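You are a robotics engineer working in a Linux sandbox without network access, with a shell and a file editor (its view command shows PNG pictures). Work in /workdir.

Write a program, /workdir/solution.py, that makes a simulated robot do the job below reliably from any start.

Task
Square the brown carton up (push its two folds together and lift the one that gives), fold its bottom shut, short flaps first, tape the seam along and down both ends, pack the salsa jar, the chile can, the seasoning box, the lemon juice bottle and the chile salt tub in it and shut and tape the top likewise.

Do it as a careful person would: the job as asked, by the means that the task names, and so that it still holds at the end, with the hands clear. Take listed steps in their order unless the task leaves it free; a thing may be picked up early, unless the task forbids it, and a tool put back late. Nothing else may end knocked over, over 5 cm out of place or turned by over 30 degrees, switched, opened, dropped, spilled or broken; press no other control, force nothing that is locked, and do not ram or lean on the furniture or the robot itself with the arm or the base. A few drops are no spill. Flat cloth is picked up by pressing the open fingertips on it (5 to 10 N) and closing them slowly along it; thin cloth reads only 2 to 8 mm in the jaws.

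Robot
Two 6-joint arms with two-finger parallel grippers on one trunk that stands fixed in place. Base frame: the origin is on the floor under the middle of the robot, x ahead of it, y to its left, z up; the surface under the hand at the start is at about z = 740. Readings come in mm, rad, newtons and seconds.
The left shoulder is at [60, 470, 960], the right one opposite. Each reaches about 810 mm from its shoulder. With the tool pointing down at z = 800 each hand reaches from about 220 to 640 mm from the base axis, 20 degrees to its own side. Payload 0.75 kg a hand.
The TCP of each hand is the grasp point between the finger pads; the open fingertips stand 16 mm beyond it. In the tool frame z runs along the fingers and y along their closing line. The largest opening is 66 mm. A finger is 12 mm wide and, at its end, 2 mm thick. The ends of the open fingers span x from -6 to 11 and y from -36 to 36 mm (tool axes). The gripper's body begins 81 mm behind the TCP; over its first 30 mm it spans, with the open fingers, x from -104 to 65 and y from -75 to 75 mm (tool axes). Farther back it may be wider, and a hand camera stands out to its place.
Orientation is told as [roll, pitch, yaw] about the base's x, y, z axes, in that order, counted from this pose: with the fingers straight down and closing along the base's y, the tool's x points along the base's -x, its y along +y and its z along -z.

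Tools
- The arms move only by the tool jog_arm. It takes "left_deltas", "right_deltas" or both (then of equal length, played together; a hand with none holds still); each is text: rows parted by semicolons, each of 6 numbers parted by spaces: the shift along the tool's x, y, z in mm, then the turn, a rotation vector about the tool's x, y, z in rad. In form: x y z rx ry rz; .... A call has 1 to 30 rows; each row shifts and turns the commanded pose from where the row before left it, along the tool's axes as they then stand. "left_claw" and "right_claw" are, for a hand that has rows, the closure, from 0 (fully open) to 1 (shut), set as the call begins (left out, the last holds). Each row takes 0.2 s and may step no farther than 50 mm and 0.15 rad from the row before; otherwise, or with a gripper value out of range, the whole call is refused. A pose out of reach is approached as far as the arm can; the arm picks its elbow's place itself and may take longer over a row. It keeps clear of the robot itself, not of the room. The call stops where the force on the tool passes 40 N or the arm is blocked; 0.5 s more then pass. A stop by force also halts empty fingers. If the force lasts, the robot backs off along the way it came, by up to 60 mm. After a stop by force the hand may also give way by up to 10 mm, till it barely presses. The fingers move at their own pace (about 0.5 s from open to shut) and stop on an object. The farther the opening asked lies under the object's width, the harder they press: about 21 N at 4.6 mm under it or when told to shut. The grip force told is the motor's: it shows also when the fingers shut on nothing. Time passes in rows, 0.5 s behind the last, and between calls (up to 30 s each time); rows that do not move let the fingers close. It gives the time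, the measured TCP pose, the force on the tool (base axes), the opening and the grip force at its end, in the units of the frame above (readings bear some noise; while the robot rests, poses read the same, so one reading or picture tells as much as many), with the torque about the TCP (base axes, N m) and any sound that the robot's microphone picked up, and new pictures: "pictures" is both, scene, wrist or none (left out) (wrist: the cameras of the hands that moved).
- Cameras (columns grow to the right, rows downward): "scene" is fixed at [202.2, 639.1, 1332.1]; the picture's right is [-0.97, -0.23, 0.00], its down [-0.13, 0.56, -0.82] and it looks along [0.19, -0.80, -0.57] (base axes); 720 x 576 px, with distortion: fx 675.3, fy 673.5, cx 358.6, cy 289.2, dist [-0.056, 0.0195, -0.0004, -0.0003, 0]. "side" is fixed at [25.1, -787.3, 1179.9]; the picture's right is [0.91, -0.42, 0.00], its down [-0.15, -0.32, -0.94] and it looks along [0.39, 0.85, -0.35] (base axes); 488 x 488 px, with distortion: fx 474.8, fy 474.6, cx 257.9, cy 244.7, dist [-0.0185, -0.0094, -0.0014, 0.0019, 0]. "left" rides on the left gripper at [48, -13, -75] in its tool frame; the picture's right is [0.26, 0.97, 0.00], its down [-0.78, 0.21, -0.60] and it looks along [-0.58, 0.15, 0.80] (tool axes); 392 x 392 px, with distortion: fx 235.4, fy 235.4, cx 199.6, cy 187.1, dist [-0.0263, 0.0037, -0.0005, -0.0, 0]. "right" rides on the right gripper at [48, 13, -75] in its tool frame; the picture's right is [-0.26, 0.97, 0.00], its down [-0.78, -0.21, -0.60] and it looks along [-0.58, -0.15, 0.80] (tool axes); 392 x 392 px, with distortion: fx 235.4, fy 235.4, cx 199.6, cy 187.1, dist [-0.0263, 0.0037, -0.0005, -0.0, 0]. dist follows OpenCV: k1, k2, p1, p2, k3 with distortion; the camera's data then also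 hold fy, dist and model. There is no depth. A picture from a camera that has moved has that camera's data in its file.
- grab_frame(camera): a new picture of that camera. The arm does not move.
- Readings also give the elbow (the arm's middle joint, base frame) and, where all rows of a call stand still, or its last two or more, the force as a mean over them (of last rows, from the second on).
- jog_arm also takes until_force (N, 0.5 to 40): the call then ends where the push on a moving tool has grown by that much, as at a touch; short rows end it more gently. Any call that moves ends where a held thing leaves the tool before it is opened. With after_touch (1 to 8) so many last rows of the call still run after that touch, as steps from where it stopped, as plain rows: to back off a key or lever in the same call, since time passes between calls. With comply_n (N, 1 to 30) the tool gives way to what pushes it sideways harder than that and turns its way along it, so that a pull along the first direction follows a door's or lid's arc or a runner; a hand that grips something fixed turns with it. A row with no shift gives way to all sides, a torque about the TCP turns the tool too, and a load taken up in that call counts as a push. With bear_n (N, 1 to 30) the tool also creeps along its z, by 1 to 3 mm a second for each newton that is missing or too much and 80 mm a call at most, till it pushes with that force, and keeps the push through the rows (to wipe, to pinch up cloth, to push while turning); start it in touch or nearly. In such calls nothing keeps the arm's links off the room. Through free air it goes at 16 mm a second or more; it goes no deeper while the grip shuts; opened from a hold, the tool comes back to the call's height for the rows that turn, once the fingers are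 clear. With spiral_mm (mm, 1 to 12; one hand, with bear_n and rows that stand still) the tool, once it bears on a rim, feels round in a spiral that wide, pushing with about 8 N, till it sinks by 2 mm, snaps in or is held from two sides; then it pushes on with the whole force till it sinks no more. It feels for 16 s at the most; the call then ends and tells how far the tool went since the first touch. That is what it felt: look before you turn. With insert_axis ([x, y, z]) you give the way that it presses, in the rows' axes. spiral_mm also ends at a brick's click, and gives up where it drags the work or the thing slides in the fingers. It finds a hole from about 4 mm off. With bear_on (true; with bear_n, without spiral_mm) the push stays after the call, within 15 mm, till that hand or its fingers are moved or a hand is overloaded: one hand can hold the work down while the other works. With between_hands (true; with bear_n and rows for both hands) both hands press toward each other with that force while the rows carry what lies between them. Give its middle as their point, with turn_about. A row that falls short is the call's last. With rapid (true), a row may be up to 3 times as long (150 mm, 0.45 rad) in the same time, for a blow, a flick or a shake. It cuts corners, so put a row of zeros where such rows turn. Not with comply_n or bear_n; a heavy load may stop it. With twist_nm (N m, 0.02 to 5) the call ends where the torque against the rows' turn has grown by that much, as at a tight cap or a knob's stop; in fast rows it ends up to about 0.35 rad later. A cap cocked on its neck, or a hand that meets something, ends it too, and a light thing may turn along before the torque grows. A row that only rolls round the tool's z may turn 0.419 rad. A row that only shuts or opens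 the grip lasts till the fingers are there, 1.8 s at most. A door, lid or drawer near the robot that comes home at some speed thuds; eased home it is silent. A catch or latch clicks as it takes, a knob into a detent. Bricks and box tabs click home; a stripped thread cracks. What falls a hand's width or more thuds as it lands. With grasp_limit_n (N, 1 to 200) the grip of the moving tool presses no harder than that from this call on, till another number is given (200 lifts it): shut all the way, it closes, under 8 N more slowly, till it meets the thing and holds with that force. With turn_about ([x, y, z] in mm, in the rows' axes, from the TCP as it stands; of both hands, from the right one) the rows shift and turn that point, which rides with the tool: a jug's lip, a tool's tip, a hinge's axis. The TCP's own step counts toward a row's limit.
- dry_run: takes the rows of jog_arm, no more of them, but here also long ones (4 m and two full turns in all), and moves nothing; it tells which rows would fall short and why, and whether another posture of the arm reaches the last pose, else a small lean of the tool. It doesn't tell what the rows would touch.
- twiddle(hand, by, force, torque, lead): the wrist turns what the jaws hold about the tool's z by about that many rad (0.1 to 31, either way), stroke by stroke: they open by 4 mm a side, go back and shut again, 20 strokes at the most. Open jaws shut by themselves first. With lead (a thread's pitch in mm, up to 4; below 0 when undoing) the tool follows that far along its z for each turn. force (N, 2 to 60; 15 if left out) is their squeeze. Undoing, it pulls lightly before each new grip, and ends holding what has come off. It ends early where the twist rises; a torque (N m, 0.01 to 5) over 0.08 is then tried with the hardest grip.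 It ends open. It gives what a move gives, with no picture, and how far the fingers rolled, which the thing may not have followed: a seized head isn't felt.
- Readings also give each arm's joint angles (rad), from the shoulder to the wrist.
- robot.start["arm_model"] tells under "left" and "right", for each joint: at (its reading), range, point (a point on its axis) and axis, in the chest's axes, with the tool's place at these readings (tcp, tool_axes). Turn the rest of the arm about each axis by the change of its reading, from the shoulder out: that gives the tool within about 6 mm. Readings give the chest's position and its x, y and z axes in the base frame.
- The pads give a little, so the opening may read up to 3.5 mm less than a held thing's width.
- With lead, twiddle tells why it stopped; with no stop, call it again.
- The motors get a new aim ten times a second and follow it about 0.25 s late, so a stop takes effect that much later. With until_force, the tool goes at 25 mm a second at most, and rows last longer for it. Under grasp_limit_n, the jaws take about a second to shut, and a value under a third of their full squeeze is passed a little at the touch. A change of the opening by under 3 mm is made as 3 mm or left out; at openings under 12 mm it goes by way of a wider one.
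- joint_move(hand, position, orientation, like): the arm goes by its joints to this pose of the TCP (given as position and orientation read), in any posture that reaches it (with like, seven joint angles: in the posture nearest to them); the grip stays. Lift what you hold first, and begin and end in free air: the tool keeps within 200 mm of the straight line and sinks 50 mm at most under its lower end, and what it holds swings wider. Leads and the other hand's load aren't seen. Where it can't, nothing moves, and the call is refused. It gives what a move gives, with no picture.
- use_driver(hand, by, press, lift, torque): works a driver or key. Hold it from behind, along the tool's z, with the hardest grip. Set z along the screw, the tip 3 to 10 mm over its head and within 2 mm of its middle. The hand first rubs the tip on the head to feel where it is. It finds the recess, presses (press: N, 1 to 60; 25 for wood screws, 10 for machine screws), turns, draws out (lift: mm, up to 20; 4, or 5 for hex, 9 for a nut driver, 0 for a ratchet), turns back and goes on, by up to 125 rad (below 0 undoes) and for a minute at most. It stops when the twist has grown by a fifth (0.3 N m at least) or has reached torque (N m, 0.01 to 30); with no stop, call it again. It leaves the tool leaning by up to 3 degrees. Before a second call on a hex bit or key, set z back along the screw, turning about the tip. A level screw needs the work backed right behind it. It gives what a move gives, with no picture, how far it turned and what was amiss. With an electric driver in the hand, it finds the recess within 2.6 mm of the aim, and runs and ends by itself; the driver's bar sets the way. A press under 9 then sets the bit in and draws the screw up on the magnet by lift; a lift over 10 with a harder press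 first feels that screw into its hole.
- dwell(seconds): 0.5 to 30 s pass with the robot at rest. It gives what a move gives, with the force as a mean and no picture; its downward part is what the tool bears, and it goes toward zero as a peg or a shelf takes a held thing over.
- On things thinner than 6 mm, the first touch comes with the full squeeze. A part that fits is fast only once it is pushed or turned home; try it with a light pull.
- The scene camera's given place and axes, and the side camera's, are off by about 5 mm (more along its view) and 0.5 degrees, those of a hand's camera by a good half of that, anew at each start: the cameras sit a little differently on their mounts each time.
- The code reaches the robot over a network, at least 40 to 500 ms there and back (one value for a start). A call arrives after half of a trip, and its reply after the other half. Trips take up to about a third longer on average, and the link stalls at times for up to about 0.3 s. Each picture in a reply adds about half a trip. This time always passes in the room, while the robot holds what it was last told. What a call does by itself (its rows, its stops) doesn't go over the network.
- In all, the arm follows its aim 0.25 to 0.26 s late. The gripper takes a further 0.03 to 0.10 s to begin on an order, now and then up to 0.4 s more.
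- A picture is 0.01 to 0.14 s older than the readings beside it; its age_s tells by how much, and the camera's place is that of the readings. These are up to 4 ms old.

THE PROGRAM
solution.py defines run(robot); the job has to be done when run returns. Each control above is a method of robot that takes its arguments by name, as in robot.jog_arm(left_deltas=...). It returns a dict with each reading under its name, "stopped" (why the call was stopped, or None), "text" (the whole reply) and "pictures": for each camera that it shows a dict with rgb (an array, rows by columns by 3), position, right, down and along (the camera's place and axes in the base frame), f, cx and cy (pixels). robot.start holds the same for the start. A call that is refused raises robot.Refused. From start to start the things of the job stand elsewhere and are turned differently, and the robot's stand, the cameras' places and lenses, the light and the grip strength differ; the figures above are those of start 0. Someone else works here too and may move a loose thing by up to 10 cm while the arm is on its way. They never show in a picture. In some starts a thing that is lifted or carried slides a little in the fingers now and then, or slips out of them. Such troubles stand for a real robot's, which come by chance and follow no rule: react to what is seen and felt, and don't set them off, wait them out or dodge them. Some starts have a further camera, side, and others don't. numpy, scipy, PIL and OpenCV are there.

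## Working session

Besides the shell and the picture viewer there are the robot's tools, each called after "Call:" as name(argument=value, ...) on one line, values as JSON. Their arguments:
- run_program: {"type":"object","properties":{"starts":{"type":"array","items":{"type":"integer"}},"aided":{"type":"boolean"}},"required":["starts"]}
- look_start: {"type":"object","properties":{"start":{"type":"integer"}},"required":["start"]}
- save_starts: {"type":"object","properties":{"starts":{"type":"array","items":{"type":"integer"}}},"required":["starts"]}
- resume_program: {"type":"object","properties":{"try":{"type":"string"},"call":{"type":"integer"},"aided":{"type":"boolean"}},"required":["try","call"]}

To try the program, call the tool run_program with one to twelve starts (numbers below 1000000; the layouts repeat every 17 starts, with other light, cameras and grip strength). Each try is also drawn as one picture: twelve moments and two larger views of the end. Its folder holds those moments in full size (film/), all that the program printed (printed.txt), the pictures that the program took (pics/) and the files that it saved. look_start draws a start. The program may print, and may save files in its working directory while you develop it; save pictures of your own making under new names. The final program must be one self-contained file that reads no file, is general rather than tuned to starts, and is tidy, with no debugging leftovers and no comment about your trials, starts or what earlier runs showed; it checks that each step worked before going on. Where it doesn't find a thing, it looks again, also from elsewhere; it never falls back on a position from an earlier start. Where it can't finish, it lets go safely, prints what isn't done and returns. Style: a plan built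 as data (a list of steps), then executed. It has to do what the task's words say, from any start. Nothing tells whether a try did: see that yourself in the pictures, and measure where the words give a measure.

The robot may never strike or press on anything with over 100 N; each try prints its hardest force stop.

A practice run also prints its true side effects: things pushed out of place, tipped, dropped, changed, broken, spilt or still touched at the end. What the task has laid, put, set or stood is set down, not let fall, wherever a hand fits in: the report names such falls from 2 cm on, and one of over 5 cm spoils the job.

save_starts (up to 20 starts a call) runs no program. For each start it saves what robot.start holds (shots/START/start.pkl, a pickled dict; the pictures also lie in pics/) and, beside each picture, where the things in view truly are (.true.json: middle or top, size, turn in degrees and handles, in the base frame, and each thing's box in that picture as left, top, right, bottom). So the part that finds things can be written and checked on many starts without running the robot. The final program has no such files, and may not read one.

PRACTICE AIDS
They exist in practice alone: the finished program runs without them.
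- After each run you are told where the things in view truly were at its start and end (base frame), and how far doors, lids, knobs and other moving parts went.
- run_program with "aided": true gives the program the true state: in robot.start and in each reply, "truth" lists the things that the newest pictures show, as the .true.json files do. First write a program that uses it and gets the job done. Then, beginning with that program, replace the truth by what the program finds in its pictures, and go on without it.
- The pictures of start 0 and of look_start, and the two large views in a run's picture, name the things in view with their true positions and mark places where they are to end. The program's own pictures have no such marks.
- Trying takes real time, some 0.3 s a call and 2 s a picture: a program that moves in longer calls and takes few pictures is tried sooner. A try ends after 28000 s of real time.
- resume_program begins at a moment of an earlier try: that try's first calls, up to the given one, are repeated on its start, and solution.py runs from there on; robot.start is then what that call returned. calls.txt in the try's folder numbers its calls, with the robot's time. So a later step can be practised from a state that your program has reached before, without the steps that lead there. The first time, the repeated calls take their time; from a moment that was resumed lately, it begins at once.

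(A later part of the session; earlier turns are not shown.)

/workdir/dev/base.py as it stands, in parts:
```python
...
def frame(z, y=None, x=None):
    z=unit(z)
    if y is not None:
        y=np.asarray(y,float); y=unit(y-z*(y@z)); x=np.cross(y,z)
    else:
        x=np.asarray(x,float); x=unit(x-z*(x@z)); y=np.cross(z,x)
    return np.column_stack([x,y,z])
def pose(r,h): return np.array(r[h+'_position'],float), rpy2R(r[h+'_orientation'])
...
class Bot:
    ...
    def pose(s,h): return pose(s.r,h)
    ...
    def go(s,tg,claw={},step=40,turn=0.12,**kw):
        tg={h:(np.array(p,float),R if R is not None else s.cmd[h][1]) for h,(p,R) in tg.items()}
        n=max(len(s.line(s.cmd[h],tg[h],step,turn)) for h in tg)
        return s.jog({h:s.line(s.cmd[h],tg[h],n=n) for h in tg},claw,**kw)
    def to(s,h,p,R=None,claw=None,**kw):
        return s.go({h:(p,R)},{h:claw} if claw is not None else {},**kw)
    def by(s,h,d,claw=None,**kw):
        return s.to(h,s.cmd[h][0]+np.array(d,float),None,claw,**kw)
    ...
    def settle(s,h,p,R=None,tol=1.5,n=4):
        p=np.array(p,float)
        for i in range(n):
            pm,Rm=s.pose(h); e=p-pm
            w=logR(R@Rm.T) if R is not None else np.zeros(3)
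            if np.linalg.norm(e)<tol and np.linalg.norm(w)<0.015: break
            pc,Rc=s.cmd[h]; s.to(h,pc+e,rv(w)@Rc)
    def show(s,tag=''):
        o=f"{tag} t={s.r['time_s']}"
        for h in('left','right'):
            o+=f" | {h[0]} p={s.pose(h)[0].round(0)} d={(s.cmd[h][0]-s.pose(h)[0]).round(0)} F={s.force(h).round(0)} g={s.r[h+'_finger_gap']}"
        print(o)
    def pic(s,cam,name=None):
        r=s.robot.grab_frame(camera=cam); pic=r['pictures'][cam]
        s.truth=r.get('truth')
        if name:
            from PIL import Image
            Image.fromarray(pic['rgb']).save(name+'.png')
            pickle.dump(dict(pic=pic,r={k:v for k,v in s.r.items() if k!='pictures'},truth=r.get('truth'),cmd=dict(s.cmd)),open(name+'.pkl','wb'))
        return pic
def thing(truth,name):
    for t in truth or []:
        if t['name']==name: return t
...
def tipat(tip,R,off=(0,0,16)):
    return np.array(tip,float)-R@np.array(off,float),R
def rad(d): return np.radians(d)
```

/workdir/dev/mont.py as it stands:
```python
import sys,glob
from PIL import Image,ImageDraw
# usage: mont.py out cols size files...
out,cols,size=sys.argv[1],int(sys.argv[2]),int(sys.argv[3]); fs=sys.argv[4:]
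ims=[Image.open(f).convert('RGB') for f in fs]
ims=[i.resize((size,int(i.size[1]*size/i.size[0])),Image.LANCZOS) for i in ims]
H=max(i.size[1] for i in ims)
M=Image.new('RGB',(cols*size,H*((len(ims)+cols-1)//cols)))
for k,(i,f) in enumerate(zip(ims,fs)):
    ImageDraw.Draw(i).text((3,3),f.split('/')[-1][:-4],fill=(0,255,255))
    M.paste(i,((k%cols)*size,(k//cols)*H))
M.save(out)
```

View /workdir/pics/a.png

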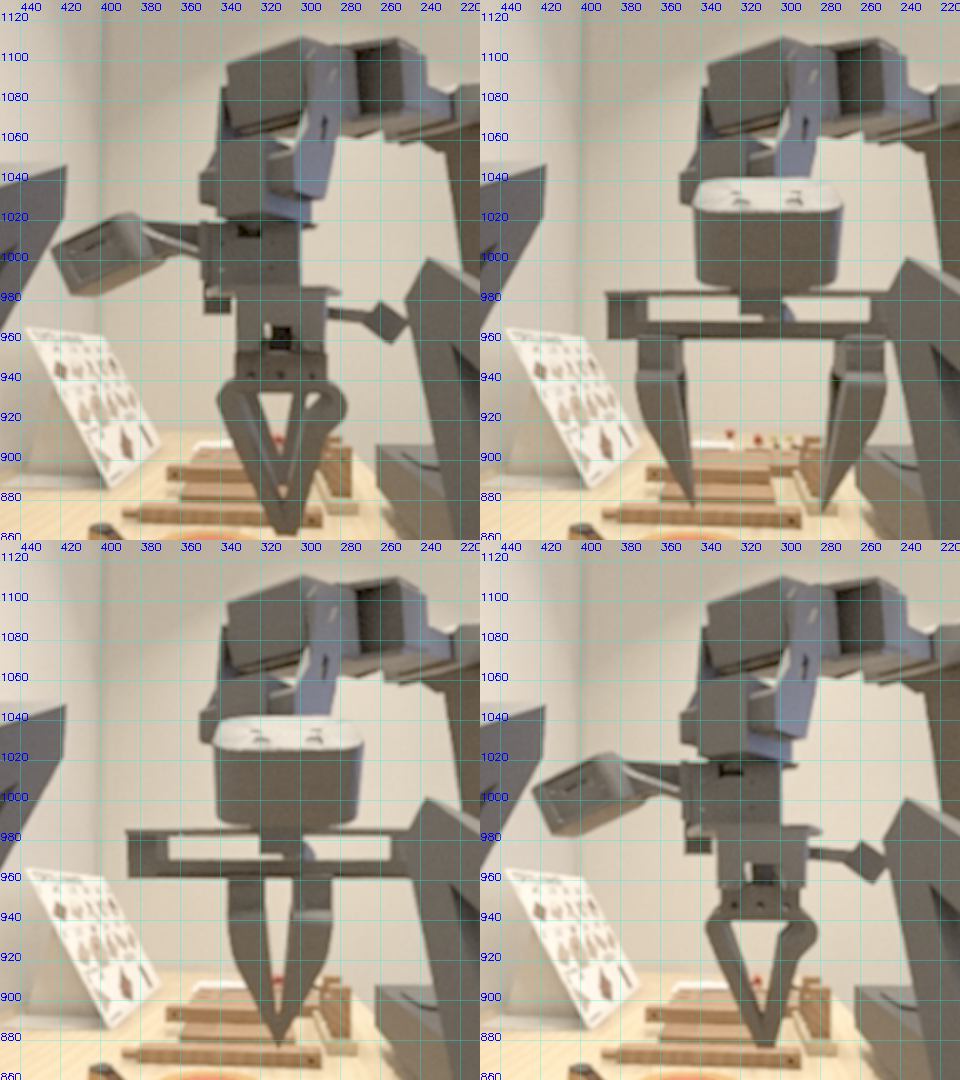

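```bash
cd /workdir
cat > solution.py <<'EOF'
import sys; sys.path.insert(0,'/workdir/dev')
from base import *
def run(robot):
    b=Bot(robot)
    def st(n,save=True):
        b.pic('scene',n if save else None); t=b.truth; c=thing(t,'brown carton'); w=thing(t,'brown carton left wall'); b.show(f"{n} {c['centre']} tilt{c['tilt']} a={w and w['now']}"); return w['now'] if w else 0
    def RR(lean): return frame((0,np.sin(rad(lean)),-np.cos(rad(lean))),x=(-1,0,0))
    x=305; yr=-171; yp=-30; oR=(2,-33,16)
    RL=frame((-np.sin(rad(25)),-0.2,-np.cos(rad(25))),x=(0,-1,0))
    RL=frame((-np.sin(rad(25)),-0.2,-np.cos(rad(25))),x=(0,1,0))
    tip=np.array([436,95,743.])
    b.go({'left':tipat(tip+[0,0,120],RL),'right':tipat((x,yr-12,800),RR(25),oR)},{'left':1})
    b.go({'left':tipat(tip+[0,0,15],RL),'right':tipat((x,yr-12,755),RR(25),oR)},step=15)
    b.settle('left',*tipat(tip+[0,0,12],RL),tol=1); b.pic('left','l0')
    b.by('left',(0,0,-22),step=5); b.pic('left','l1'); p,R=b.pose('left'); print('tip',p+16*R[:,2])
    b.to('right',*tipat((x,yr-12,737),RR(25),oR),step=5); st('a0')
    b.to('right',*tipat((x,yr+9,742),RR(25),oR),step=4); st('a1')
    for k,a in enumerate([6,10,15,20]):
        r=131
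        b.to('right',*tipat((x,yp-r*np.cos(rad(a)),742+r*np.sin(rad(a))),RR(25+a),oR),step=5); st(f'b{k}')
    b.pic('left','l2')
EOF
```

```text
(no output)
```

Call:
run_program(starts=[7], aided=true)

```text
start 7: the program ran to its end; ended at 25 s after 19 calls; force stops 0; side effects: kit carton right is still touched; kit carton front top is still touched; kit carton left top is still touched; picture: runs/013_start7/film.png
truly, at the start (base frame, mm): brown carton middle [315.0, 75.0, 742.0], turned -90.0 degrees; salsa jar middle [417.0, 287.0, 778.0], turned 28.0 degrees; brown carton inside top [268.0, 75.0, 813.0], turned -90.0 degrees; chile can middle [499.0, 32.0, 770.0], turned 83.0 degrees; seasoning box middle [526.0, 219.0, 779.0], turned 67.0 degrees; lemon juice bottle middle [474.0, -83.0, 782.0], turned -48.0 degrees; chile salt tub middle [490.0, -160.0, 781.0], turned -90.0 degrees; brown carton back wall middle [315.0, -65.0, 751.0], turned to 178.0 degrees (shut 90.0, open 0.0); brown carton back top flap middle [404.0, -65.0, 751.0], turned to 0.0 degrees (shut 90.0, open 0.0); brown carton back bottom flap middle [226.0, -65.0, 751.0], turned to 0.0 degrees (shut 90.0, open 0.0); red tape gun middle [356.0, -283.0, 769.0], turned 5.0 degrees; brown carton front top flap middle [404.0, 75.0, 742.0], turned to 0.0 degrees (shut 90.0, open 0.0); brown carton left wall middle [315.0, 110.0, 748.0], turned to 2.0 degrees (shut 90.0, open 0.0); brown carton left top flap middle [400.0, 110.0, 748.0], turned to 0.0 degrees (shut 90.0, open 0.0); brown carton front bottom flap middle [226.0, 75.0, 742.0], turned to 0.0 degrees (shut 90.0, open 0.0); brown carton left bottom flap middle [230.0, 110.0, 748.0], turned to 0.0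 degrees (shut 90.0, open 0.0)
truly, at the end (base frame, mm): brown carton middle [318.0, 85.0, 768.0], turned -93.0 degrees; salsa jar middle [417.0, 287.0, 778.0], turned 28.0 degrees; brown carton inside top [287.0, 86.0, 848.0], turned -93.0 degrees; chile can middle [499.0, 32.0, 770.0], turned 83.0 degrees; seasoning box middle [526.0, 219.0, 779.0], turned 67.0 degrees; lemon juice bottle middle [474.0, -83.0, 782.0], turned -48.0 degrees; chile salt tub middle [490.0, -160.0, 781.0], turned -90.0 degrees; brown carton left top flap middle [407.0, 116.0, 768.0], turned to 1.4 degrees (shut 90.0, open 0.0); brown carton front top flap middle [405.0, 79.0, 749.0], turned to -0.6 degrees (shut 90.0, open 0.0); brown carton right wall middle [311.0, -89.0, 783.0], turned to 12.3 degrees (shut 90.0, open 0.0); brown carton back wall middle [317.0, -52.0, 801.0], turned to 167.7 degrees (shut 90.0, open 0.0); brown carton right bottom flap middle [228.0, -84.0, 800.0], turned to -0.0 degrees (shut 90.0, open 0.0); brown carton back bottom flap middle [230.0, -47.0, 820.0], turned to 0.0 degrees (shut 90.0, open 0.0); brown carton right top flap middle [394.0, -94.0, 765.0], turned to -0.0 degrees (shut 90.0, open 0.0); brown carton left wall middle [324.0, 121.0, 786.0], turned to 12.3 degrees (shut 90.0, open 0.0); brown carton back top flap middle [403.0, -57.0, 783.0], turned to 0.0 degrees (shut 90.0, open 0.0)
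truly, parts that move: brown carton back wall turns from 90 (shut) to 0 (open) degrees: 178 at the start, 166.8 to 178 on the way, 167.7 at the end; brown carton back top flap turns from 90 (shut) to 0 (open) degrees: 0 at the start, 0 to 0 on the way, 0 at the end; brown carton back bottom flap turns from 90 (shut) to 0 (open) degrees: 0 at the start, 0 to 0 on the way, 0 at the end; brown carton front top flap turns from 90 (shut) to 0 (open) degrees: 0 at the start, -0.6 to 0 on the way, -0.6 at the end; brown carton left wall turns from 90 (shut) to 0 (open) degrees: 2 at the start, 2 to 13.2 on the way, 12.3 at the end; brown carton left top flap turns from 90 (shut) to 0 (open) degrees: 0 at the start, 0 to 1.4 on the way, 1.4 at the end; brown carton front bottom flap turns from 90 (shut) to 0 (open) degrees: 0 at the start, 0 to 0 on the way, 0 at the end; brown carton left bottom flap turns from 90 (shut) to 0 (open) degrees: 0 at the start, 0 to 0 on the way, 0 at the end
tip [435.94  95.3  738.81]
a0 [315.0, 75.0, 742.0] tilt0 a=2.0 t=11.8 | l p=[443.  99. 753.] d=[ -3.   1. -12.] F=[-1.  4. 14.] g=0.0 | r p=[ 309. -156.  772.] d=[-2. -3. -6.] F=[-2. -0.  4.] g=65.9
a1 [315.0, 75.0, 742.0] tilt0 a=2.0 t=14.7 | l p=[443.  99. 753.] d=[ -3.   1. -11.] F=[-1.  3. 13.] g=0.0 | r p=[ 309. -147.  771.] d=[-2.  8. -1.] F=[ -9. -15.   8.] g=65.9
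b0 [317.0, 80.0, 742.0] tilt0 a=5.0 t=17.2 | l p=[446. 101. 753.] d=[ -6.  -1. -11.] F=[-0.  4. 14.] g=0.0 | r p=[ 308. -146.  778.] d=[-1.  6.  9.] F=[ 7.  1. -8.] g=65.9
b1 [317.0, 81.0, 744.0] tilt1 a=10.6 t=19.4 | l p=[446. 101. 753.] d=[ -6.  -1. -11.] F=[-2.  4. 15.] g=0.0 | r p=[ 309. -144.  790.] d=[-2.  3.  7.] F=[ 7.  3. -7.] g=65.9
b2 [317.0, 82.0, 750.0] tilt4 a=13.2 t=21.6 | l p=[446. 101. 753.] d=[ -6.  -1. -12.] F=[-1.  3. 14.] g=0.0 | r p=[ 309. -145.  803.] d=[-2.  4.  7.] F=[  9.   3. -10.] g=65.9
b3 [318.0, 85.0, 768.0] tilt12 a=12.4 t=23.7 | l p=[447. 101. 753.] d=[ -8.  -1. -11.] F=[-2.  3. 12.] g=0.0 | r p=[ 307. -143.  816.] d=[-0.  2.  6.] F=[ 7.  4. -9.] g=65.9
```

```bash
cd /workdir/runs/013_start7 && python3 /workdir/dev/mont.py /workdir/pics/a.png 3 450 l0.png l1.png l2.png a1.png b1.png b3.png
```

```text
(no output)
```

View /workdir/pics/a.png

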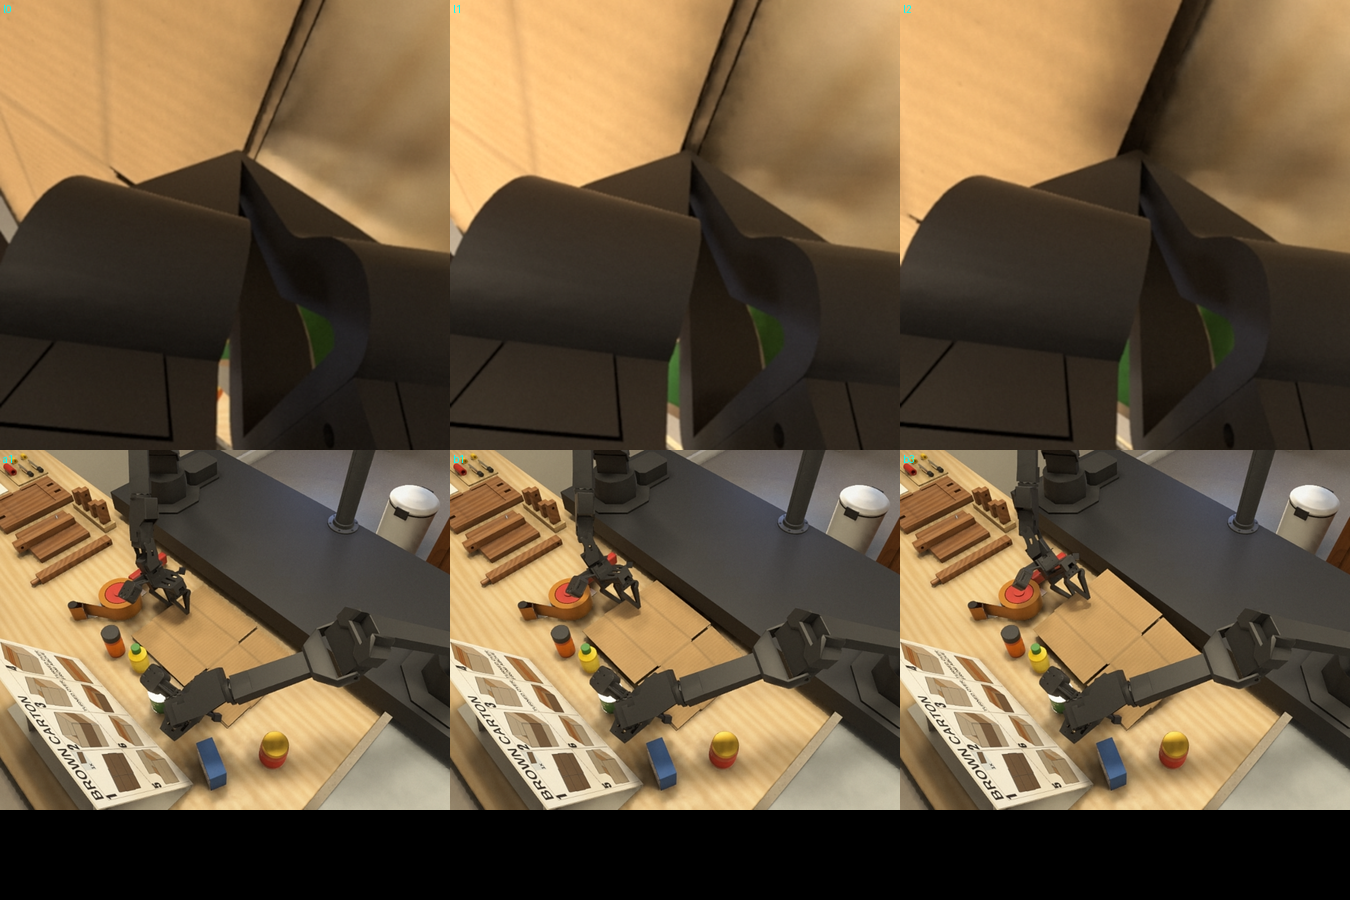

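```bash
cd /workdir; ls; ls runs dev; cat dev/base.py; cat solution.py
```

```text
dev
pics
runs
shots
solution.py
start0
dev:
__pycache__
base.py
cam.py
mont.py

runs:
002_start0
003_start5
004_start7
005_start7
006_start7
007_start7
008_start7
009_start7
010_start7
011_start7
012_start7
013_start7
import numpy as np, json, os, sys, time, pickle
from scipy.spatial.transform import Rotation as Rot
np.set_printoptions(precision=2, suppress=True, linewidth=200)
R0 = np.diag([-1.0, 1.0, -1.0])
def rpy2R(o): return Rot.from_euler('xyz', o).as_matrix() @ R0
def R2rpy(R): return Rot.from_matrix(R @ R0).as_euler('xyz')
def rv(v): return Rot.from_rotvec(v).as_matrix()
def logR(R): return Rot.from_matrix(R).as_rotvec()
def unit(v): v=np.asarray(v,float); return v/np.linalg.norm(v)
def frame(z, y=None, x=None):
    z=unit(z)
    if y is not None:
        y=np.asarray(y,float); y=unit(y-z*(y@z)); x=np.cross(y,z)
    else:
        x=np.asarray(x,float); x=unit(x-z*(x@z)); y=np.cross(z,x)
    return np.column_stack([x,y,z])
def pose(r,h): return np.array(r[h+'_position'],float), rpy2R(r[h+'_orientation'])
def rows_between(p0,R0_,p1,R1,step=40,turn=0.12,n=None):
    w=logR(R0_.T@R1)
    if n is None: n=max(1,int(np.ceil(max(np.linalg.norm(p1-p0)/step,np.linalg.norm(w)/turn))))
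    rows=[];R=R0_
    for i in range(n):
        rows.append(np.r_[R.T@((p1-p0)/n), w/n]); R=R@rv(w/n)
    return rows
def txt(rows): return '; '.join(' '.join('%.4f'%v for v in r) for r in rows)

class Kin:
    """product of exponentials from arm_model"""
    def __init__(s, m, chest):
        idx=[0,1,3,4,5,6]
        s.q0=np.array(m['at'])[idx]; s.lim=np.array(m['range'])[idx]
        s.pt=np.array(m['point'])[idx]+chest; s.ax=np.array([unit(a) for a in np.array(m['axis'])[idx]])
        s.p0=np.array(m['tcp'])+chest
        u,_,vt=np.linalg.svd(np.array(m['tool_axes']).T); s.R0=u@vt
    def chain(s,q):
        R=np.eye(3); t=np.zeros(3); pts=[]; axs=[]
        for i in range(6):
            pts.append(R@s.pt[i]+t); axs.append(R@s.ax[i])
            Ri=rv(s.ax[i]*(q[i]-s.q0[i]))
            t=R@(s.pt[i]-Ri@s.pt[i])+t; R=R@Ri
        return R@s.p0+t, R@s.R0, np.array(pts), np.array(axs)
    def fk(s,q): return s.chain(q)[:2]
    def jac(s,q):
        p,R,pts,axs=s.chain(q)
        return np.vstack([np.cross(axs,p-pts).T,axs.T])
    def ik(s,p,R,q,iters=60):
        q=np.array(q,float); W=np.array([1,1,1,200,200,200.])
        for _ in range(iters):
            pc,Rc,pts,axs=s.chain(q)
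            e=np.r_[p-pc,logR(R@Rc.T)]*W
            if np.linalg.norm(e)<0.05: break
            J=np.vstack([np.cross(axs,pc-pts).T,axs.T])*W[:,None]
            dq=J.T@np.linalg.solve(J@J.T+25*np.eye(6),e)
            dq*=min(1,0.3/np.abs(dq).max())
            q=np.clip(q+dq,s.lim[:,0],s.lim[:,1])
        return q,np.linalg.norm(e)
def q6(r,h): return np.array(r[h+'_joint angles'])[[0,1,3,4,5,6]]
def q7(q): return [float(v) for v in np.insert(q,2,0.0)]

class Bot:
    def __init__(s,robot):
        s.robot=robot; s.r=robot.start; s.log=[]
        s.cmd={h:pose(s.r,h) for h in('left','right')}
        s.npic=0; s.mem={}; s.hist={}; s.truth=s.r.get('truth')
        if s.r.get('time_s',0)>0:
            import glob
            key=(s.r['time_s'],tuple(s.r['right_position']),tuple(s.r['left_position']))
            near=lambda k: abs(k[0]-key[0])<0.15 and np.abs(np.r_[k[1],k[2]]-np.r_[key[1],key[2]]).max()<1.0
            for f in sorted(glob.glob('/workdir/runs/*/hist.pkl'))[::-1]:
                try: H=pickle.load(open(f,'rb'))
                except Exception: continue
                ks=[k for k in H if near(k)]
                if ks: s.cmd,s.mem=pickle.loads(H[ks[0]]); break
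            else: print('no saved state')
    def save(s):
        key=(s.r['time_s'],tuple(s.r['right_position']),tuple(s.r['left_position']))
        s.hist[key]=pickle.dumps((s.cmd,s.mem)); pickle.dump(s.hist,open('hist.pkl','wb'))
    def pose(s,h): return pose(s.r,h)
    def force(s,h): return np.array(s.r.get(h+'_mean force',s.r[h+'_wrist_force']))
    def jog(s,paths,claw={},**kw):
        """paths: hand -> list of (p,R) row poses"""
        n=max(len(v) for v in paths.values())
        for i0 in range(0,n,30):
            args=dict(kw); new={}
            m=min(30,n-i0)
            for h,pl in paths.items():
                p,R=s.cmd[h]; rows=[]
                for i in range(i0,i0+m):
                    p1,R1=pl[min(i,len(pl)-1)]
                    rows.append(np.r_[R.T@(p1-p),logR(R.T@R1)]); p,R=p1,R1
                args[h+'_deltas']=txt(rows); new[h]=(p,R)
                if h in claw: args[h+'_claw']=claw[h]
            s.r=s.robot.jog_arm(**args)
            s.cmd.update(new)
            if s.r['stopped']:
                print('  STOP',s.r['stopped'])
                for h in paths: s.cmd[h]=s.pose(h)
                s.save(); break
            s.save()
        return s.r
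    def line(s,a,b,step=40,turn=0.12,n=None):
        (p0,Ra),(p1,Rb)=a,b; p1=np.array(p1,float)
        w=logR(Ra.T@Rb)
        if n is None: n=max(1,int(np.ceil(max(np.linalg.norm(p1-p0)/step,np.linalg.norm(w)/turn))))
        return [(p0+(p1-p0)*k/n,Ra@rv(w*k/n)) for k in range(1,n+1)]
    def go(s,tg,claw={},step=40,turn=0.12,**kw):
        tg={h:(np.array(p,float),R if R is not None else s.cmd[h][1]) for h,(p,R) in tg.items()}
        n=max(len(s.line(s.cmd[h],tg[h],step,turn)) for h in tg)
        return s.jog({h:s.line(s.cmd[h],tg[h],n=n) for h in tg},claw,**kw)
    def to(s,h,p,R=None,claw=None,**kw):
        return s.go({h:(p,R)},{h:claw} if claw is not None else {},**kw)
    def by(s,h,d,claw=None,**kw):
        return s.to(h,s.cmd[h][0]+np.array(d,float),None,claw,**kw)
    def claw(s,h,c,**kw): return s.jog({h:[s.cmd[h]]*2},{h:c},**kw)
    def settle(s,h,p,R=None,tol=1.5,n=4):
        p=np.array(p,float)
        for i in range(n):
            pm,Rm=s.pose(h); e=p-pm
            w=logR(R@Rm.T) if R is not None else np.zeros(3)
            if np.linalg.norm(e)<tol and np.linalg.norm(w)<0.015: break
            pc,Rc=s.cmd[h]; s.to(h,pc+e,rv(w)@Rc)
    def show(s,tag=''):
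        o=f"{tag} t={s.r['time_s']}"
        for h in('left','right'):
            o+=f" | {h[0]} p={s.pose(h)[0].round(0)} d={(s.cmd[h][0]-s.pose(h)[0]).round(0)} F={s.force(h).round(0)} g={s.r[h+'_finger_gap']}"
        print(o)
    def pic(s,cam,name=None):
        r=s.robot.grab_frame(camera=cam); pic=r['pictures'][cam]
        s.truth=r.get('truth')
        if name:
            from PIL import Image
            Image.fromarray(pic['rgb']).save(name+'.png')
            pickle.dump(dict(pic=pic,r={k:v for k,v in s.r.items() if k!='pictures'},truth=r.get('truth'),cmd=dict(s.cmd)),open(name+'.pkl','wb'))
        return pic
def thing(truth,name):
    for t in truth or []:
        if t['name']==name: return t
def brief(truth):
    o=''
    for t in truth or []:
        n=t['name'].replace('brown carton','').strip() or 'carton'
        if 'now' in t: o+=f" {''.join(w[0] for w in n.split()).upper()}={t['now']:.0f}"
        elif n in('carton','red tape gun'): o+=f" {n}{np.array(t['centre']).astype(int)} yaw{t['yaw']:.0f} tilt{t['tilt']}"
    return o
CAMR={'left':np.array([[0.26,0.97,0.0],[-0.78,0.21,-0.60],[-0.58,0.15,0.80]]).T,'right':np.array([[-0.26,0.97,0.0],[-0.78,-0.21,-0.60],[-0.58,-0.15,0.80]]).T}
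CAMP={'left':np.array([48,-13,-75.]),'right':np.array([48,13,-75.])}

def gun_pose(truth):
    from scipy.optimize import least_squares
    g=thing(truth,'red tape gun'); c=np.array(g['centre']); d=np.array(g['handles'][0])-c
    hg=np.array([-93.8,-16.9,0]); best=None
    def f(w):
        R=rv(w); x=R[:,0]; hx=np.hypot(x[0],x[1])
        dy=(np.degrees(np.arctan2(x[1],x[0]))-g['yaw']+180)%360-180
        return np.r_[R@hg-d, 2*(np.degrees(np.arccos(np.clip(R[2,2],-1,1)))-g['tilt']), dy*hx*(hx>0.3)]
    rng=np.random.default_rng(0); sols=[]
    for k in range(12):
        r=least_squares(f,Rot.random(random_state=rng).as_rotvec()); sols.append((r.cost,rv(r.x)))
    sols.sort(key=lambda a:a[0])
    return c,sols
ROLLER=np.array([141.5,-50.5,0])
def gun_in_tool(b,h='right',prior=None):
    c,sols=gun_pose(b.truth); p,R=b.pose(h)
    good=[S for cost,S in sols if cost<sols[0][0]+4]
    Rg=max(good,key=lambda S:(R.T@S)[1,1] if prior is None else np.trace(prior.T@R.T@S))
    return R.T@(c+Rg@ROLLER-p), R.T@Rg
def gunR(n_deg,travel):
    """gun rotation: plane vertical, travel dir horizontal; n = direction of 'down' in gun frame"""
    t=unit(travel); d=np.array([0,0,-1.]); n=np.radians(n_deg)
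    x=d*np.cos(n)+t*np.sin(n); y=d*np.sin(n)-t*np.cos(n)
    return np.column_stack([x,y,np.cross(x,y)])
def tool_for(G,roller,Rg):
    R=Rg@G[1].T; return np.array(roller,float)-R@G[0],R
def look(h,target,campos,up=(0,0,1)):
    """tool pose so the hand camera at campos looks at target; picture 'up' (tool +x side) roughly along up"""
    z=unit(np.array(target,float)-campos); d=-np.array(up,float); d=unit(d-z*(d@z)); Rc=np.column_stack([np.cross(d,z),d,z])
    u,_,vt=np.linalg.svd(CAMR[h]); R=Rc@(u@vt).T
    return np.array(campos,float)-R@CAMP[h],R

def tipat(tip,R,off=(0,0,16)):
    return np.array(tip,float)-R@np.array(off,float),R
def rad(d): return np.radians(d)
import sys; sys.path.insert(0,'/workdir/dev')
from base import *
def run(robot):
    b=Bot(robot)
    def st(n,save=True):
        b.pic('scene',n if save else None); t=b.truth; c=thing(t,'brown carton'); w=thing(t,'brown carton left wall'); b.show(f"{n} {c['centre']} tilt{c['tilt']} a={w and w['now']}"); return w['now'] if w else 0
    def RR(lean): return frame((0,np.sin(rad(lean)),-np.cos(rad(lean))),x=(-1,0,0))
    x=305; yr=-171; yp=-30; oR=(2,-33,16)
    RL=frame((-np.sin(rad(25)),-0.2,-np.cos(rad(25))),x=(0,-1,0))
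    RL=frame((-np.sin(rad(25)),-0.2,-np.cos(rad(25))),x=(0,1,0))
    tip=np.array([436,95,743.])
    b.go({'left':tipat(tip+[0,0,120],RL),'right':tipat((x,yr-12,800),RR(25),oR)},{'left':1})
    b.go({'left':tipat(tip+[0,0,15],RL),'right':tipat((x,yr-12,755),RR(25),oR)},step=15)
    b.settle('left',*tipat(tip+[0,0,12],RL),tol=1); b.pic('left','l0')
    b.by('left',(0,0,-22),step=5); b.pic('left','l1'); p,R=b.pose('left'); print('tip',p+16*R[:,2])
    b.to('right',*tipat((x,yr-12,737),RR(25),oR),step=5); st('a0')
    b.to('right',*tipat((x,yr+9,742),RR(25),oR),step=4); st('a1')
    for k,a in enumerate([6,10,15,20]):
        r=131
        b.to('right',*tipat((x,yp-r*np.cos(rad(a)),742+r*np.sin(rad(a))),RR(25+a),oR),step=5); st(f'b{k}')
    b.pic('left','l2')
```

```bash
cd /workdir; cat dev/cam.py dev/mont.py; ls runs/013_start7; cat runs/013_start7/calls.txt; cat runs/013_start7/printed.txt | head -60
```

```text
import numpy as np, cv2, pickle, json
from PIL import Image
from scipy.spatial.transform import Rotation as Rot
class Cam:
    def __init__(s,pic):
        s.rgb=pic.get('rgb'); s.p=np.array(pic['position'],float)
        M=np.column_stack([pic['right'],pic['down'],pic['along']]); u,_,vt=np.linalg.svd(M); s.R=u@vt
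        s.K=np.array([[pic['f'],0,pic['cx']],[0,pic.get('fy',pic['f']),pic['cy']],[0,0,1.]])
        s.d=np.array(pic.get('dist',np.zeros(5)),float)
    def proj(s,P):
        P=np.asarray(P,float); Q=(P-s.p)@s.R
        z=np.maximum(Q[...,2],1e-3); x=Q[...,0]/z; y=Q[...,1]/z
        r2=np.minimum(x*x+y*y,3.0); k1,k2,p1,p2,k3=s.d
        g=1+k1*r2+k2*r2*r2+k3*r2**3
        xd=x*g+2*p1*x*y+p2*(r2+2*x*x); yd=y*g+p1*(r2+2*y*y)+2*p2*x*y
        return np.stack([s.K[0,0]*xd+s.K[0,2],s.K[1,1]*yd+s.K[1,2]],-1)
    def ray(s,uv):
        uv=np.asarray(uv,float); n=cv2.undistortPoints(uv.reshape(-1,1,2),s.K,s.d).reshape(uv.shape)
        d=np.concatenate([n,np.ones(n.shape[:-1]+(1,))],-1)@s.R.T
        return d/np.linalg.norm(d,axis=-1,keepdims=True)
    def atz(s,uv,z):
        d=s.ray(uv); return s.p+d*((z-s.p[2])/d[...,2])[...,None]
    def ortho(s,x0,x1,y0,y1,z,res=1.0):
        """rows: x descending; columns: y descending (view from above, robot at bottom)"""
        X,Y=np.meshgrid(np.arange(x1,x0,-res),np.arange(y1,y0,-res),indexing='ij')
        uv=s.proj(np.stack([X,Y,np.full_like(X,z)],-1)).astype(np.float32)
        return cv2.remap(s.rgb,uv[...,0],uv[...,1],cv2.INTER_CUBIC)
def loadpkl(f):
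    d=pickle.load(open(f,'rb')); return Cam(d['pic']),d
def loadpng(f):
    j=json.load(open(f[:-4]+'.json')); j['rgb']=np.array(Image.open(f).convert('RGB')); return Cam(j)
def grid(img,x0,x1,y0,y1,res,stepmm=20):
    img=img.copy()
    for x in range(int(np.ceil(x0/stepmm))*stepmm,int(x1),stepmm):
        r=int(round((x1-x)/res)); ov=img.copy(); cv2.line(ov,(0,r),(img.shape[1],r),(0,255,255),1); img=cv2.addWeighted(ov,.3,img,.7,0); cv2.putText(img,str(x),(0,r),0,.35,(0,0,255))
    for y in range(int(np.ceil(y0/stepmm))*stepmm,int(y1),stepmm):
        c=int(round((y1-y)/res)); ov=img.copy(); cv2.line(ov,(c,0),(c,img.shape[0]),(0,255,255),1); img=cv2.addWeighted(ov,.3,img,.7,0); cv2.putText(img,str(y),(c,10),0,.35,(0,0,255))
    return img
import sys,glob
from PIL import Image,ImageDraw
# usage: mont.py out cols size files...
out,cols,size=sys.argv[1],int(sys.argv[2]),int(sys.argv[3]); fs=sys.argv[4:]
ims=[Image.open(f).convert('RGB') for f in fs]
ims=[i.resize((size,int(i.size[1]*size/i.size[0])),Image.LANCZOS) for i in ims]
H=max(i.size[1] for i in ims)
M=Image.new('RGB',(cols*size,H*((len(ims)+cols-1)//cols)))
for k,(i,f) in enumerate(zip(ims,fs)):
    ImageDraw.Draw(i).text((3,3),f.split('/')[-1][:-4],fill=(0,255,255))
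    M.paste(i,((k%cols)*size,(k//cols)*H))
M.save(out)
a0.pkl
a0.png
a1.pkl
a1.png
b0.pkl
b0.png
b1.pkl
b1.png
b2.pkl
b2.png
b3.pkl
b3.png
calls.txt
film
film.png
hist.pkl
l0.pkl
l0.png
l1.pkl
l1.png
l2.pkl
l2.png
pics
printed.txt
solution.py
1 3.6 s jog_arm
2 5.9 s jog_arm
3 7.0 s jog_arm
4 7.4 s grab_frame
5 9.6 s jog_arm
6 9.9 s grab_frame
7 11.8 s jog_arm
8 12.2 s grab_frame
9 14.7 s jog_arm
10 15.1 s grab_frame
11 17.2 s jog_arm
12 17.5 s grab_frame
13 19.4 s jog_arm
14 19.7 s grab_frame
15 21.6 s jog_arm
16 21.9 s grab_frame
17 23.7 s jog_arm
18 24.1 s grab_frame
19 24.9 s grab_frame
tip [435.94  95.3  738.81]
a0 [315.0, 75.0, 742.0] tilt0 a=2.0 t=11.8 | l p=[443.  99. 753.] d=[ -3.   1. -12.] F=[-1.  4. 14.] g=0.0 | r p=[ 309. -156.  772.] d=[-2. -3. -6.] F=[-2. -0.  4.] g=65.9
a1 [315.0, 75.0, 742.0] tilt0 a=2.0 t=14.7 | l p=[443.  99. 753.] d=[ -3.   1. -11.] F=[-1.  3. 13.] g=0.0 | r p=[ 309. -147.  771.] d=[-2.  8. -1.] F=[ -9. -15.   8.] g=65.9
b0 [317.0, 80.0, 742.0] tilt0 a=5.0 t=17.2 | l p=[446. 101. 753.] d=[ -6.  -1. -11.] F=[-0.  4. 14.] g=0.0 | r p=[ 308. -146.  778.] d=[-1.  6.  9.] F=[ 7.  1. -8.] g=65.9
b1 [317.0, 81.0, 744.0] tilt1 a=10.6 t=19.4 | l p=[446. 101. 753.] d=[ -6.  -1. -11.] F=[-2.  4. 15.] g=0.0 | r p=[ 309. -144.  790.] d=[-2.  3.  7.] F=[ 7.  3. -7.] g=65.9
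b2 [317.0, 82.0, 750.0] tilt4 a=13.2 t=21.6 | l p=[446. 101. 753.] d=[ -6.  -1. -12.] F=[-1.  3. 14.] g=0.0 | r p=[ 309. -145.  803.] d=[-2.  4.  7.] F=[  9.   3. -10.] g=65.9
b3 [318.0, 85.0, 768.0] tilt12 a=12.4 t=23.7 | l p=[447. 101. 753.] d=[ -8.  -1. -11.] F=[-2.  3. 12.] g=0.0 | r p=[ 307. -143.  816.] d=[-0.  2.  6.] F=[ 7.  4. -9.] g=65.9
```

View /workdir/start0/pics/000_scene.png

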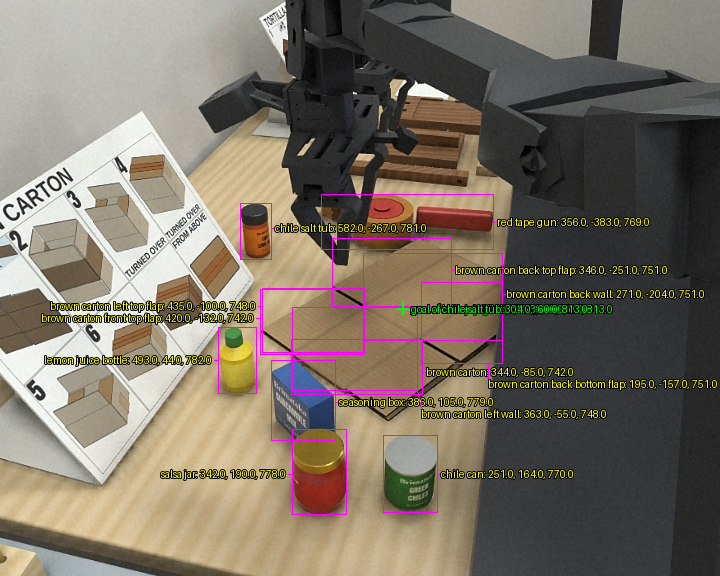

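View /workdir/runs/013_start7/b1.png

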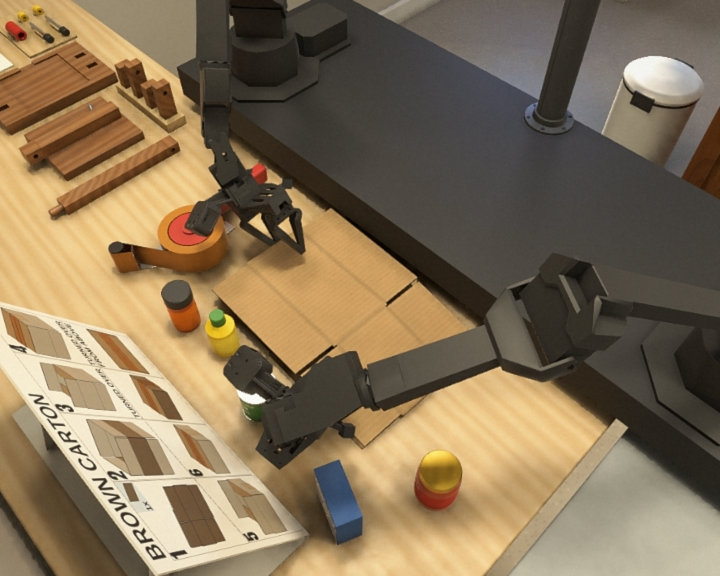

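```bash
cd /workdir; cat shots/7/pics/*scene*.true.json | python3 -c "
import json,sys
d=json.load(sys.stdin)
for t in d if isinstance(d,list) else d['things']: print(t)"; nproc; free -g; python3 -c "import numba" ; python3 -V; pip list 2>/dev/null | head -50
```

```text
{'name': 'brown carton', 'centre': [315.0, 75.0, 742.0], 'size': [210.0, 106.0, 4.0], 'yaw': -90.0, 'tilt': 0, 'foot_top_z': [740.0, 743.0], 'box': [330, 350, 451, 414]}
{'name': 'salsa jar', 'centre': [417.0, 287.0, 778.0], 'size': [56.0, 56.0, 76.0], 'yaw': 28.0, 'tilt': 0, 'foot_top_z': [740.0, 816.0], 'box': [413, 450, 463, 511]}
{'name': 'brown carton inside', 'top': [268.0, 75.0, 813.0], 'size': [198.0, 128.0], 'yaw': -90.0}
{'name': 'chile can', 'centre': [499.0, 32.0, 770.0], 'size': [54.0, 54.0, 60.0], 'yaw': 83.0, 'tilt': 0, 'foot_top_z': [740.0, 800.0], 'box': [237, 368, 281, 423]}
{'name': 'seasoning box', 'centre': [526.0, 219.0, 779.0], 'size': [76.0, 34.0, 78.0], 'yaw': 67.0, 'tilt': 0, 'foot_top_z': [740.0, 818.0], 'box': [314, 459, 363, 545]}
{'name': 'lemon juice bottle', 'centre': [474.0, -83.0, 782.0], 'size': [42.0, 42.0, 84.0], 'yaw': -48.0, 'tilt': 0, 'foot_top_z': [740.0, 824.0], 'box': [205, 309, 240, 357]}
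{'name': 'chile salt tub', 'centre': [490.0, -160.0, 781.0], 'size': [43.0, 43.0, 82.0], 'yaw': -90.0, 'tilt': 0, 'foot_top_z': [740.0, 822.0], 'box': [161, 280, 201, 332]}
{'name': 'brown carton back wall', 'centre': [315.0, -65.0, 751.0], 'moves': 'turns', 'axis': [-1.0, 0.0, 0.0], 'pivot': [315.0, -170.0, 749.0], 'now': 178.0, 'shut_open': [90.0, 0.0], 'box': [243, 237, 383, 351]}
{'name': 'brown carton back top flap', 'centre': [404.0, -65.0, 751.0], 'handles': [[431.0, -65.0, 751.0]], 'moves': 'turns', 'axis': [0.0, 1.0, 0.0], 'pivot': [368.0, -65.0, 751.0], 'now': 0.0, 'shut_open': [90.0, 0.0], 'box': [210, 272, 331, 379]}
{'name': 'brown carton back bottom flap', 'centre': [226.0, -65.0, 751.0], 'handles': [[199.0, -99.0, 751.0]], 'moves': 'turns', 'axis': [0.0, -1.0, 0.0], 'pivot': [262.0, -65.0, 751.0], 'now': 0.0, 'shut_open': [90.0, 0.0], 'box': [295, 216, 409, 308]}
{'name': 'red tape gun', 'centre': [356.0, -283.0, 769.0], 'size': [307.0, 125.0, 58.0], 'yaw': 5.0, 'tilt': 0, 'foot_top_z': [740.0, 798.0], 'handles': [[264.0, -308.0, 769.0]], 'box': [108, 168, 268, 273]}
{'name': 'brown carton front top flap', 'centre': [404.0, 75.0, 742.0], 'handles': [[431.0, 75.0, 742.0]], 'moves': 'turns', 'axis': [0.0, -1.0, 0.0], 'pivot': [368.0, 75.0, 742.0], 'now': 0.0, 'shut_open': [90.0, 0.0], 'box': [267, 350, 399, 446]}
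{'name': 'brown carton left wall', 'centre': [315.0, 110.0, 748.0], 'moves': 'turns', 'axis': [-1.0, 0.0, 0.0], 'pivot': [315.0, 40.0, 749.0], 'now': 2.0, 'shut_open': [90.0, 0.0], 'box': [334, 310, 449, 412]}
{'name': 'brown carton left top flap', 'centre': [400.0, 110.0, 748.0], 'handles': [[427.0, 110.0, 748.0]], 'moves': 'turns', 'axis': [0.0, 1.0, -0.03], 'pivot': [364.0, 110.0, 748.0], 'now': 0.0, 'shut_open': [90.0, 0.0], 'box': [300, 349, 401, 443]}
{'name': 'brown carton front bottom flap', 'centre': [226.0, 75.0, 742.0], 'handles': [[199.0, 109.0, 742.0]], 'moves': 'turns', 'axis': [0.0, 1.0, 0.0], 'pivot': [262.0, 75.0, 742.0], 'now': 0.0, 'shut_open': [90.0, 0.0], 'box': [382, 286, 479, 366]}
{'name': 'brown carton left bottom flap', 'centre': [230.0, 110.0, 748.0], 'handles': [[203.0, 88.0, 749.0]], 'moves': 'turns', 'axis': [0.0, -1.0, 0.03], 'pivot': [266.0, 110.0, 748.0], 'now': 0.0, 'shut_open': [90.0, 0.0], 'box': [382, 288, 477, 366]}
2
               total        used        free      shared  buff/cache   available
Mem:               3           0           3           0           0           3
Swap:              0           0           0
Python 3.13.15Traceback (most recent call last):
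  File "<string>", line 1, in <module>
    import numba
ModuleNotFoundError: No module named 'numba'
```

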